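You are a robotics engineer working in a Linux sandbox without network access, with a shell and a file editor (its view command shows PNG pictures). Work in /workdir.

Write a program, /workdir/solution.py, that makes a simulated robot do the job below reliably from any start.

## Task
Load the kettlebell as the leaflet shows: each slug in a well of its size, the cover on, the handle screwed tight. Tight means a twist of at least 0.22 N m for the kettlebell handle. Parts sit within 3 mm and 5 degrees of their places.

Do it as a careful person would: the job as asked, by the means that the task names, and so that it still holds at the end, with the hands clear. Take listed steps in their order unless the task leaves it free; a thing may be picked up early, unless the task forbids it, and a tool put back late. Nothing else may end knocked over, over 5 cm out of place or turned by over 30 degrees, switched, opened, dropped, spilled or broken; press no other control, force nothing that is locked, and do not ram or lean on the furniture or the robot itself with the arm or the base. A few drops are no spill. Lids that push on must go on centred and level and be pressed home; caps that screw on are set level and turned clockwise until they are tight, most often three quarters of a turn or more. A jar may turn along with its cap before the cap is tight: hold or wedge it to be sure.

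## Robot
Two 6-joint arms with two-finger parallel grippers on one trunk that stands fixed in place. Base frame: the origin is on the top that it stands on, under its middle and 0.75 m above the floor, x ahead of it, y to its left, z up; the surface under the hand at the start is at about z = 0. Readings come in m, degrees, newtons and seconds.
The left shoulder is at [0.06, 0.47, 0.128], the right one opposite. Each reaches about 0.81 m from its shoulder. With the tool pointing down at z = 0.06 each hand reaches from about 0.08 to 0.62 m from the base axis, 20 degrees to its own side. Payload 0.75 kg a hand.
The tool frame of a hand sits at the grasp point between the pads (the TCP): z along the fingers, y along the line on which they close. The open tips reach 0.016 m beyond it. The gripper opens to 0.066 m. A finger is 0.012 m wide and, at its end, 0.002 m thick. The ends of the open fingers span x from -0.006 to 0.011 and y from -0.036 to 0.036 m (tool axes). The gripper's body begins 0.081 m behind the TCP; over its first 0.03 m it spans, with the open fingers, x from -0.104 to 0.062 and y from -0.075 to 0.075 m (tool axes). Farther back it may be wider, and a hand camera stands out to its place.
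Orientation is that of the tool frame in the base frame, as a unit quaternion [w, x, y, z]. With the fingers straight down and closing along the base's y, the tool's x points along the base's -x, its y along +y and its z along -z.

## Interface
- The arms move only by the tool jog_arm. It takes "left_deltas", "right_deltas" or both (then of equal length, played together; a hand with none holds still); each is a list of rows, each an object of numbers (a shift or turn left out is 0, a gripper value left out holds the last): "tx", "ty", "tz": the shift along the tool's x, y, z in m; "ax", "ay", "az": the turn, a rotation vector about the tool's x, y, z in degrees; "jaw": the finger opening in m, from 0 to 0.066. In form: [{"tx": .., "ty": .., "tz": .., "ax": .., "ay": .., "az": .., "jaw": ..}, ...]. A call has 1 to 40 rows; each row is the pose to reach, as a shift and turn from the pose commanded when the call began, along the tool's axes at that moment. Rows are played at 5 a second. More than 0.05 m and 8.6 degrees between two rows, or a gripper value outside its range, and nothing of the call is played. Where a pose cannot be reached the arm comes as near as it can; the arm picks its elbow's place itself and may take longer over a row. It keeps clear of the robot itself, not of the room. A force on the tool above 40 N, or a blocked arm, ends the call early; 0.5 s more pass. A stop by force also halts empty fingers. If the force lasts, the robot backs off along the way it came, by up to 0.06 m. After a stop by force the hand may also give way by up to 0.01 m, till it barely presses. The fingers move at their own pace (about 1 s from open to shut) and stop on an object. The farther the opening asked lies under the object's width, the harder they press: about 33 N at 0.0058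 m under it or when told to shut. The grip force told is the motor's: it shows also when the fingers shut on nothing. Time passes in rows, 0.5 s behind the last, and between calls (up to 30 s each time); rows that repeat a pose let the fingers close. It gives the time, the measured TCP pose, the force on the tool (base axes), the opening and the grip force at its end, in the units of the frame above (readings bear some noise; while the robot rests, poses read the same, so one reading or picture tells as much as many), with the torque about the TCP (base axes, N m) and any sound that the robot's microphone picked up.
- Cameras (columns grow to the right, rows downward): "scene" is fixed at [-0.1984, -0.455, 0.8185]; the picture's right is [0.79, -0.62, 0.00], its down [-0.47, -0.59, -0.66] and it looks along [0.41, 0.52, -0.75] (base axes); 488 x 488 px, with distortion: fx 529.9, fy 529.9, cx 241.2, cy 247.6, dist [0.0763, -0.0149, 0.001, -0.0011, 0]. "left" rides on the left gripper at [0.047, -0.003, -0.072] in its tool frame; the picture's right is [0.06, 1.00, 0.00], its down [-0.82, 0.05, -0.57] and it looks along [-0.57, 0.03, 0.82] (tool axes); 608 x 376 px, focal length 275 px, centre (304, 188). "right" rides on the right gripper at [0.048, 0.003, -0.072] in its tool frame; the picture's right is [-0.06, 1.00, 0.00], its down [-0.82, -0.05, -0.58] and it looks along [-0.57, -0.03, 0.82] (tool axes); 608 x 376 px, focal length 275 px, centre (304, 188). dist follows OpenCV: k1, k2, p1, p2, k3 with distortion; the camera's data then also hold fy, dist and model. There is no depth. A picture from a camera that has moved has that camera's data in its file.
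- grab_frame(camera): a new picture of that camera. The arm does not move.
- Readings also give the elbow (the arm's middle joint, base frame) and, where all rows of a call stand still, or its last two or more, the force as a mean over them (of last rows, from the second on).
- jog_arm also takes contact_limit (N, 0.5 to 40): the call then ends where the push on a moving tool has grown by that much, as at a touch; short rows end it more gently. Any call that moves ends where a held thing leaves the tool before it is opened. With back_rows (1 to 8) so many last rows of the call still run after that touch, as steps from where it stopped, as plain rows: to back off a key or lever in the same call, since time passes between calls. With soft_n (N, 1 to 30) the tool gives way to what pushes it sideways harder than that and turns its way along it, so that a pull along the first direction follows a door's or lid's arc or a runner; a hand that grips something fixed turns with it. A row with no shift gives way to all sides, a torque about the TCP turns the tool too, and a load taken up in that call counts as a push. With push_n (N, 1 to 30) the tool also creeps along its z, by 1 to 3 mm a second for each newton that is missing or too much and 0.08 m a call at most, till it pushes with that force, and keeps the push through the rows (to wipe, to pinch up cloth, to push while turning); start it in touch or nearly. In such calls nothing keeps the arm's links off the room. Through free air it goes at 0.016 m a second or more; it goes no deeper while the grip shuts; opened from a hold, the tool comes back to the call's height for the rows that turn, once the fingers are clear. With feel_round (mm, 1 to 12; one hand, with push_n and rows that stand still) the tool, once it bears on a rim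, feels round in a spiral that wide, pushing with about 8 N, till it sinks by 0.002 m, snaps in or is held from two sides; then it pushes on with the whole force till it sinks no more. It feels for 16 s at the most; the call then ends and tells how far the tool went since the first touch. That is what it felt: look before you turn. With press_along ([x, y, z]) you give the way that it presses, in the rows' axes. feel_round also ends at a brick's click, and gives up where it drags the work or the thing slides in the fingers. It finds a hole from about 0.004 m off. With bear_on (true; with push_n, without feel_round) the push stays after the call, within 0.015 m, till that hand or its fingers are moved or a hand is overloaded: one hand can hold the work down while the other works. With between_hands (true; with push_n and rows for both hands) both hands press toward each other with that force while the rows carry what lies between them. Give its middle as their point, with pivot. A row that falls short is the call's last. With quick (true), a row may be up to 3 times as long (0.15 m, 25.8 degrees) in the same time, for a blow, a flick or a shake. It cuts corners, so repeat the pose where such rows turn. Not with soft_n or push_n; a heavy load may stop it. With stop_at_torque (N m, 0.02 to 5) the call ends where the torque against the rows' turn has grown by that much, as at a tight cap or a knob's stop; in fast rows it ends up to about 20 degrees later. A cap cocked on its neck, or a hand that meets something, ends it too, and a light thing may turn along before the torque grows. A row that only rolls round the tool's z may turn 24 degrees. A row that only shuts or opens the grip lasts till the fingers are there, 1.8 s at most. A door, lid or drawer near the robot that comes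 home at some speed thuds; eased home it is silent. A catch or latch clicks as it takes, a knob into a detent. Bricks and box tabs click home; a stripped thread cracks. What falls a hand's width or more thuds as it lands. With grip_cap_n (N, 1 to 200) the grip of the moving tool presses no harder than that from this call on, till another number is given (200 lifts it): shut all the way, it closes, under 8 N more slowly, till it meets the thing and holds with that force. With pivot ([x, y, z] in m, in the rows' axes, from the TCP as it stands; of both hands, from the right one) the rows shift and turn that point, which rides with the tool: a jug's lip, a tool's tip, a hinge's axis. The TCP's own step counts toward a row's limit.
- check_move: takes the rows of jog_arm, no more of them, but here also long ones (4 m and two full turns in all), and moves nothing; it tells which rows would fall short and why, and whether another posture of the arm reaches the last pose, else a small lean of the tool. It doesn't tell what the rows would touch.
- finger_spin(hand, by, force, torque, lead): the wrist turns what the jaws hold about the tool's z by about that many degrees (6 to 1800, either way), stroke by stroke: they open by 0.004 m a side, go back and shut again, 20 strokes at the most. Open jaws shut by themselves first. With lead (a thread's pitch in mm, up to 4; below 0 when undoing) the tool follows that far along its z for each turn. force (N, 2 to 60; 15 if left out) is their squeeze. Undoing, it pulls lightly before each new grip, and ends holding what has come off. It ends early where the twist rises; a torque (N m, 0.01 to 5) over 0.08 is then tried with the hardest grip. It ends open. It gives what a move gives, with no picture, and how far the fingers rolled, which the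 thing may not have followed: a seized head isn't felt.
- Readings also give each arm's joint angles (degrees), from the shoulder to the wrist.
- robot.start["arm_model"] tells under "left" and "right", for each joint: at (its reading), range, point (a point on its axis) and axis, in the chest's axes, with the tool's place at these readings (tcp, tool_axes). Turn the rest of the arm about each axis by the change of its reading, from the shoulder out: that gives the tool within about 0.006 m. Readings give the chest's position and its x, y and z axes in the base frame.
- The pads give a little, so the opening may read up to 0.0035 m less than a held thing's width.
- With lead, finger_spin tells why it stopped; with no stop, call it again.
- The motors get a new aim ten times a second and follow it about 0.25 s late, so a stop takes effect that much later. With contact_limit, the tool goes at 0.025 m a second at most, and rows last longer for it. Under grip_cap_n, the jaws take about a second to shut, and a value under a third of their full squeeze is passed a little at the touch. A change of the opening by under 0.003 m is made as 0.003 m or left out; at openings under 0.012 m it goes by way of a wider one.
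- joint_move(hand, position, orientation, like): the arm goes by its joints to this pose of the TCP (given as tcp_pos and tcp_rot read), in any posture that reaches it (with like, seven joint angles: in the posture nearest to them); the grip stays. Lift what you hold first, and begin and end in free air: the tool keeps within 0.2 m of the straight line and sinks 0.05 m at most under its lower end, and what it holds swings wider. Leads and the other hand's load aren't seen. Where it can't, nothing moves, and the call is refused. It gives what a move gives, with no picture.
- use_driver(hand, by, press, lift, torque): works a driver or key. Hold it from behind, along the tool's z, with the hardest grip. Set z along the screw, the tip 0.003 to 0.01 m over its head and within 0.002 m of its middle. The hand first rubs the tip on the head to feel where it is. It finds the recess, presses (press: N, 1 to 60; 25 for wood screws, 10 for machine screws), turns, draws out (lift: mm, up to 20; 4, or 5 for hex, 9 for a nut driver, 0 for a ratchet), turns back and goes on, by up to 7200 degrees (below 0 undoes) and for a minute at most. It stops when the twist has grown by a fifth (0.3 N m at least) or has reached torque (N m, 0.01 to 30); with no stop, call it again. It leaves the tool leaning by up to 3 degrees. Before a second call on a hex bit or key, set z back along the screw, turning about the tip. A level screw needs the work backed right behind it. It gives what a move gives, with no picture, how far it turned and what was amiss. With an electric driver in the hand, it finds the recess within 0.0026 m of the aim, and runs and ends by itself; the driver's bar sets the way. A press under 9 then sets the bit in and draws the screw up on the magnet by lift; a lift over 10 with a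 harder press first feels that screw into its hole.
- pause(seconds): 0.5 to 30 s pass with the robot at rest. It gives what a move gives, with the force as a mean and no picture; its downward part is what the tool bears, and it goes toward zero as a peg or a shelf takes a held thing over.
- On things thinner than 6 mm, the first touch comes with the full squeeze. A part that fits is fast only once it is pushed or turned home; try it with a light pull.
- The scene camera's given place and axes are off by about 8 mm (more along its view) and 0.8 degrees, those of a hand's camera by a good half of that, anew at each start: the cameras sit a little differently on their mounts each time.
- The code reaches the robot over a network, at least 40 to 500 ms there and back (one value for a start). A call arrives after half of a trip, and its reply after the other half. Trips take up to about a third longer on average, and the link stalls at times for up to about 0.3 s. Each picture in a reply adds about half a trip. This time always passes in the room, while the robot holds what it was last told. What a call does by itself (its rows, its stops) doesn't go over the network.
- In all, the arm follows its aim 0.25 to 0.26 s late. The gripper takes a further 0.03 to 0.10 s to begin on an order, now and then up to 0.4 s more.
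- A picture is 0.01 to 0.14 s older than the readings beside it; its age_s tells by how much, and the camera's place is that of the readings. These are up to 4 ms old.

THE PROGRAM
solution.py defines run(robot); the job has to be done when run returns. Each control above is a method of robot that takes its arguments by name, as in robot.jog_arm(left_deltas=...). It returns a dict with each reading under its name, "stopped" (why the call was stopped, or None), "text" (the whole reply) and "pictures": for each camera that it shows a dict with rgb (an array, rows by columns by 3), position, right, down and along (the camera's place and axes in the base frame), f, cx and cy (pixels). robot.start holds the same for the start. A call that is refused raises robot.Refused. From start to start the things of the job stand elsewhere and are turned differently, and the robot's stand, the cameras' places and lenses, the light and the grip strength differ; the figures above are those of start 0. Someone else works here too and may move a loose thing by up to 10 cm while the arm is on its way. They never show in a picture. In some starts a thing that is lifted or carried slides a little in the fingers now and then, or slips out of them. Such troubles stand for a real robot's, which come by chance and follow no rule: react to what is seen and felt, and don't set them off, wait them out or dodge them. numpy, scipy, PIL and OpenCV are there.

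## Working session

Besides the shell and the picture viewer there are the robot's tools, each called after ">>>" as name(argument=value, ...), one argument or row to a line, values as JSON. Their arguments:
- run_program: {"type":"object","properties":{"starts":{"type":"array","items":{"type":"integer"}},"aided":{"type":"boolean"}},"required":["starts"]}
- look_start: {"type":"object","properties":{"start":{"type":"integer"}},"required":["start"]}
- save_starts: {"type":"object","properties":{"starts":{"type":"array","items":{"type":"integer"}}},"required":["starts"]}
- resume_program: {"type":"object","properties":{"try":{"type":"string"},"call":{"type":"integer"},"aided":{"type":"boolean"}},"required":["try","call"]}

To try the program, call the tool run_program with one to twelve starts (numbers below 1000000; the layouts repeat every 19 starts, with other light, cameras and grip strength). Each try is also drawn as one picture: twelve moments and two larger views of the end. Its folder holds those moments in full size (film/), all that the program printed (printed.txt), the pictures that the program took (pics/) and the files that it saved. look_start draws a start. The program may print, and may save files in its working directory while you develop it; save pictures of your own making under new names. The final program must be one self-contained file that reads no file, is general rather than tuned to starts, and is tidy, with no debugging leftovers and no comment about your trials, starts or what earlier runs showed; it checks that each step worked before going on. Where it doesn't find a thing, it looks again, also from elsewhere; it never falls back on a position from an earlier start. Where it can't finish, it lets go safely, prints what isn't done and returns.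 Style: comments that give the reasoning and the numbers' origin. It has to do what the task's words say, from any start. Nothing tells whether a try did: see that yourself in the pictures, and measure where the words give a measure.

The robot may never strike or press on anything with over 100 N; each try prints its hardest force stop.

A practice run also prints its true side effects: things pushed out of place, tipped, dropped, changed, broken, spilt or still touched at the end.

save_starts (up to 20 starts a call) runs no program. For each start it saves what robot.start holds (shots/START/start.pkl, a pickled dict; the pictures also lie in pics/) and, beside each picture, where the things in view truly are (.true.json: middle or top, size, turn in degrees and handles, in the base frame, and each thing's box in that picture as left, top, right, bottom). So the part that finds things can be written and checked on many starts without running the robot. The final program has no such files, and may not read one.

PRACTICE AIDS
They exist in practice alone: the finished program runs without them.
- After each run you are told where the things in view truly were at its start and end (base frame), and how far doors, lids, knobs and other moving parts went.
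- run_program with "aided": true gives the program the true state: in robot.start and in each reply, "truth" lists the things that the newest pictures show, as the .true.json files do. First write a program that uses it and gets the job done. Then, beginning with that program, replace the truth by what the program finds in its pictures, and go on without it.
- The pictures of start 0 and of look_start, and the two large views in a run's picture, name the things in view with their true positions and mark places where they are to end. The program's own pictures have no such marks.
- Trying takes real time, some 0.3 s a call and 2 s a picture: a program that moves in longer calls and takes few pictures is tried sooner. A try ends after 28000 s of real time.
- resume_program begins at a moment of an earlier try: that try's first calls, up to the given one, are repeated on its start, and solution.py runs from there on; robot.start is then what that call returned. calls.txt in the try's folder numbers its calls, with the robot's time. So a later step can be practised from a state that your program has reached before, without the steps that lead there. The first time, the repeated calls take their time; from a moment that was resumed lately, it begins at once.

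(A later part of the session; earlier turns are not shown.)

View /workdir/v/a.jpg

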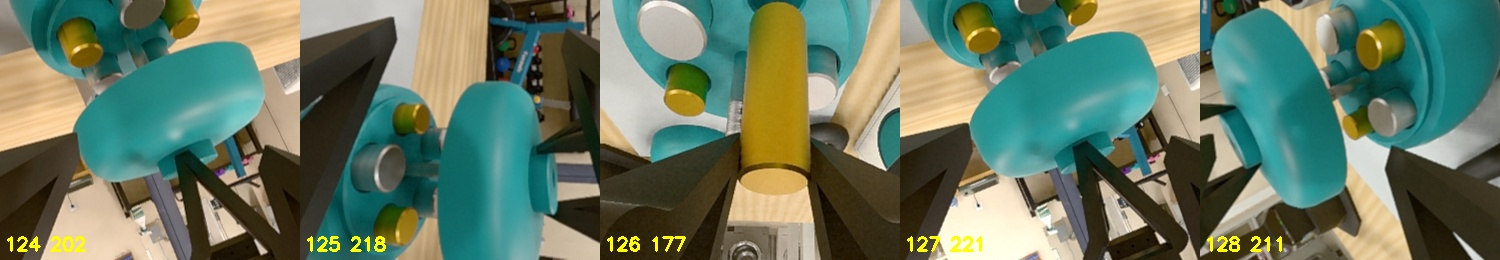

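View /workdir/runs/032_start126/film.png

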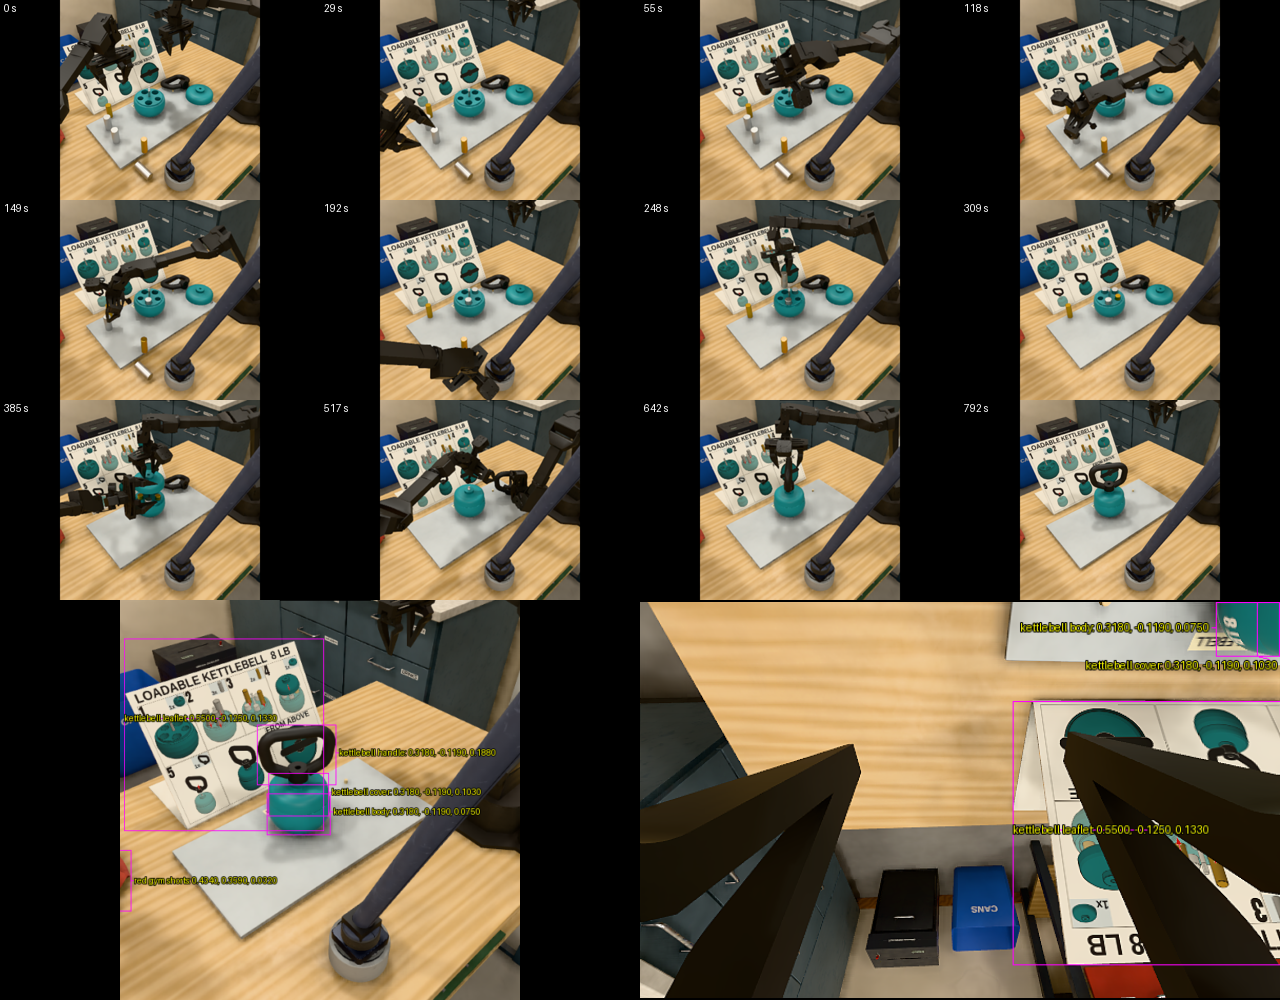

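```bash
cd /workdir && ls runs/032_start126/pics | grep png | awk -F_ '$1>=175 && $1<=240' | tr '\n' ' '; echo; cat dev/tile.py; for d in runs/029_* runs/030_*; do echo "== $d"; cat $d/printed.txt; done
```

```text
177_left.png 189_left.png 192_right.png 202_left.png 205_left.png 218_left.png 220_left.png 224_right.png 239_right.png 
import sys,cv2,numpy as np
cols=int(sys.argv[1]); ims=[cv2.imread(f) for f in sys.argv[2:]]; w=1600//cols
ims=[cv2.resize(i,(w,int(i.shape[0]*w/i.shape[1])),interpolation=cv2.INTER_AREA) for i in ims]; h=max(i.shape[0] for i in ims)
S=np.zeros((((len(ims)-1)//cols+1)*h,cols*w,3),np.uint8)
for k,i in enumerate(ims): S[k//cols*h:k//cols*h+i.shape[0],k%cols*w:k%cols*w+w]=i
cv2.imwrite('/workdir/v/a.jpg',S,[cv2.IMWRITE_JPEG_QUALITY,90])
== runs/029_start110
The kettlebell is loaded and its handle is tight.
== runs/029_start111
The kettlebell is loaded and its handle is tight.
== runs/029_start112
The kettlebell is loaded and its handle is tight.
== runs/029_start113
Trouble: the handle slipped out of the fingers.
Trouble: the handle slipped out of the fingers.
The kettlebell is loaded and its handle is tight.
== runs/029_start114
The kettlebell is loaded and its handle is tight.
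== runs/029_start115
Trouble: the steel slug slipped out of the fingers.
Trouble: the steel slug slipped out of the fingers.
Trouble: the steel slug slipped out of the fingers.
The kettlebell is loaded and its handle is tight.
== runs/029_start116
Trouble: the cover slipped out of the fingers.
The kettlebell is loaded and its handle is tight.
== runs/030_start117
Trouble: something is in the way of the right hand.
The kettlebell is loaded and its handle is tight.
== runs/030_start118
The kettlebell is loaded and its handle is tight.
== runs/030_start119
The kettlebell is loaded and its handle is tight.
== runs/030_start120
The kettlebell is loaded and its handle is tight.
== runs/030_start121
The kettlebell is loaded and its handle is tight.
== runs/030_start122
Trouble: the steel slug slipped out of the fingers.
Trouble: the brass slug slipped out of the fingers.
Trouble: the brass slug is not where it was.
The kettlebell is loaded and its handle is tight.
== runs/030_start123
The kettlebell is loaded and its handle is tight.
```

```bash
cd /workdir && P=runs/032_start126/pics; python3 dev/tile.py 2 $P/189_left.png $P/202_left.png $P/205_left.png $P/218_left.png; cmp solution.py /tmp/solution_029.py && echo SAME
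```

```text
SAME
```

View /workdir/v/a.jpg

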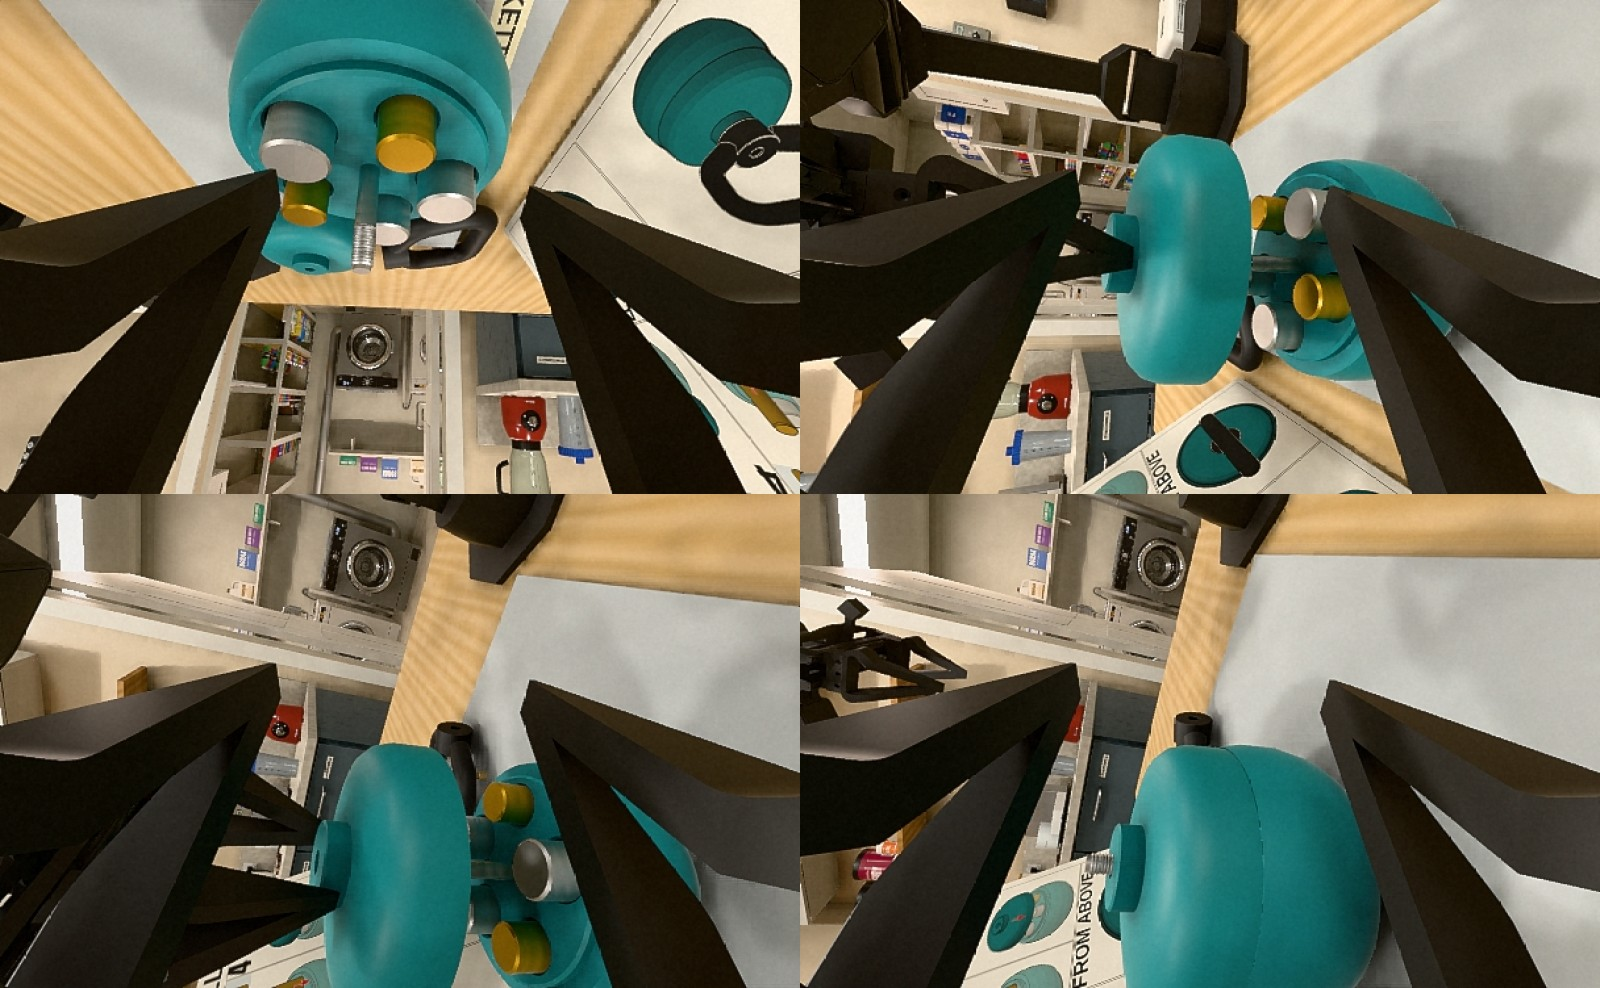

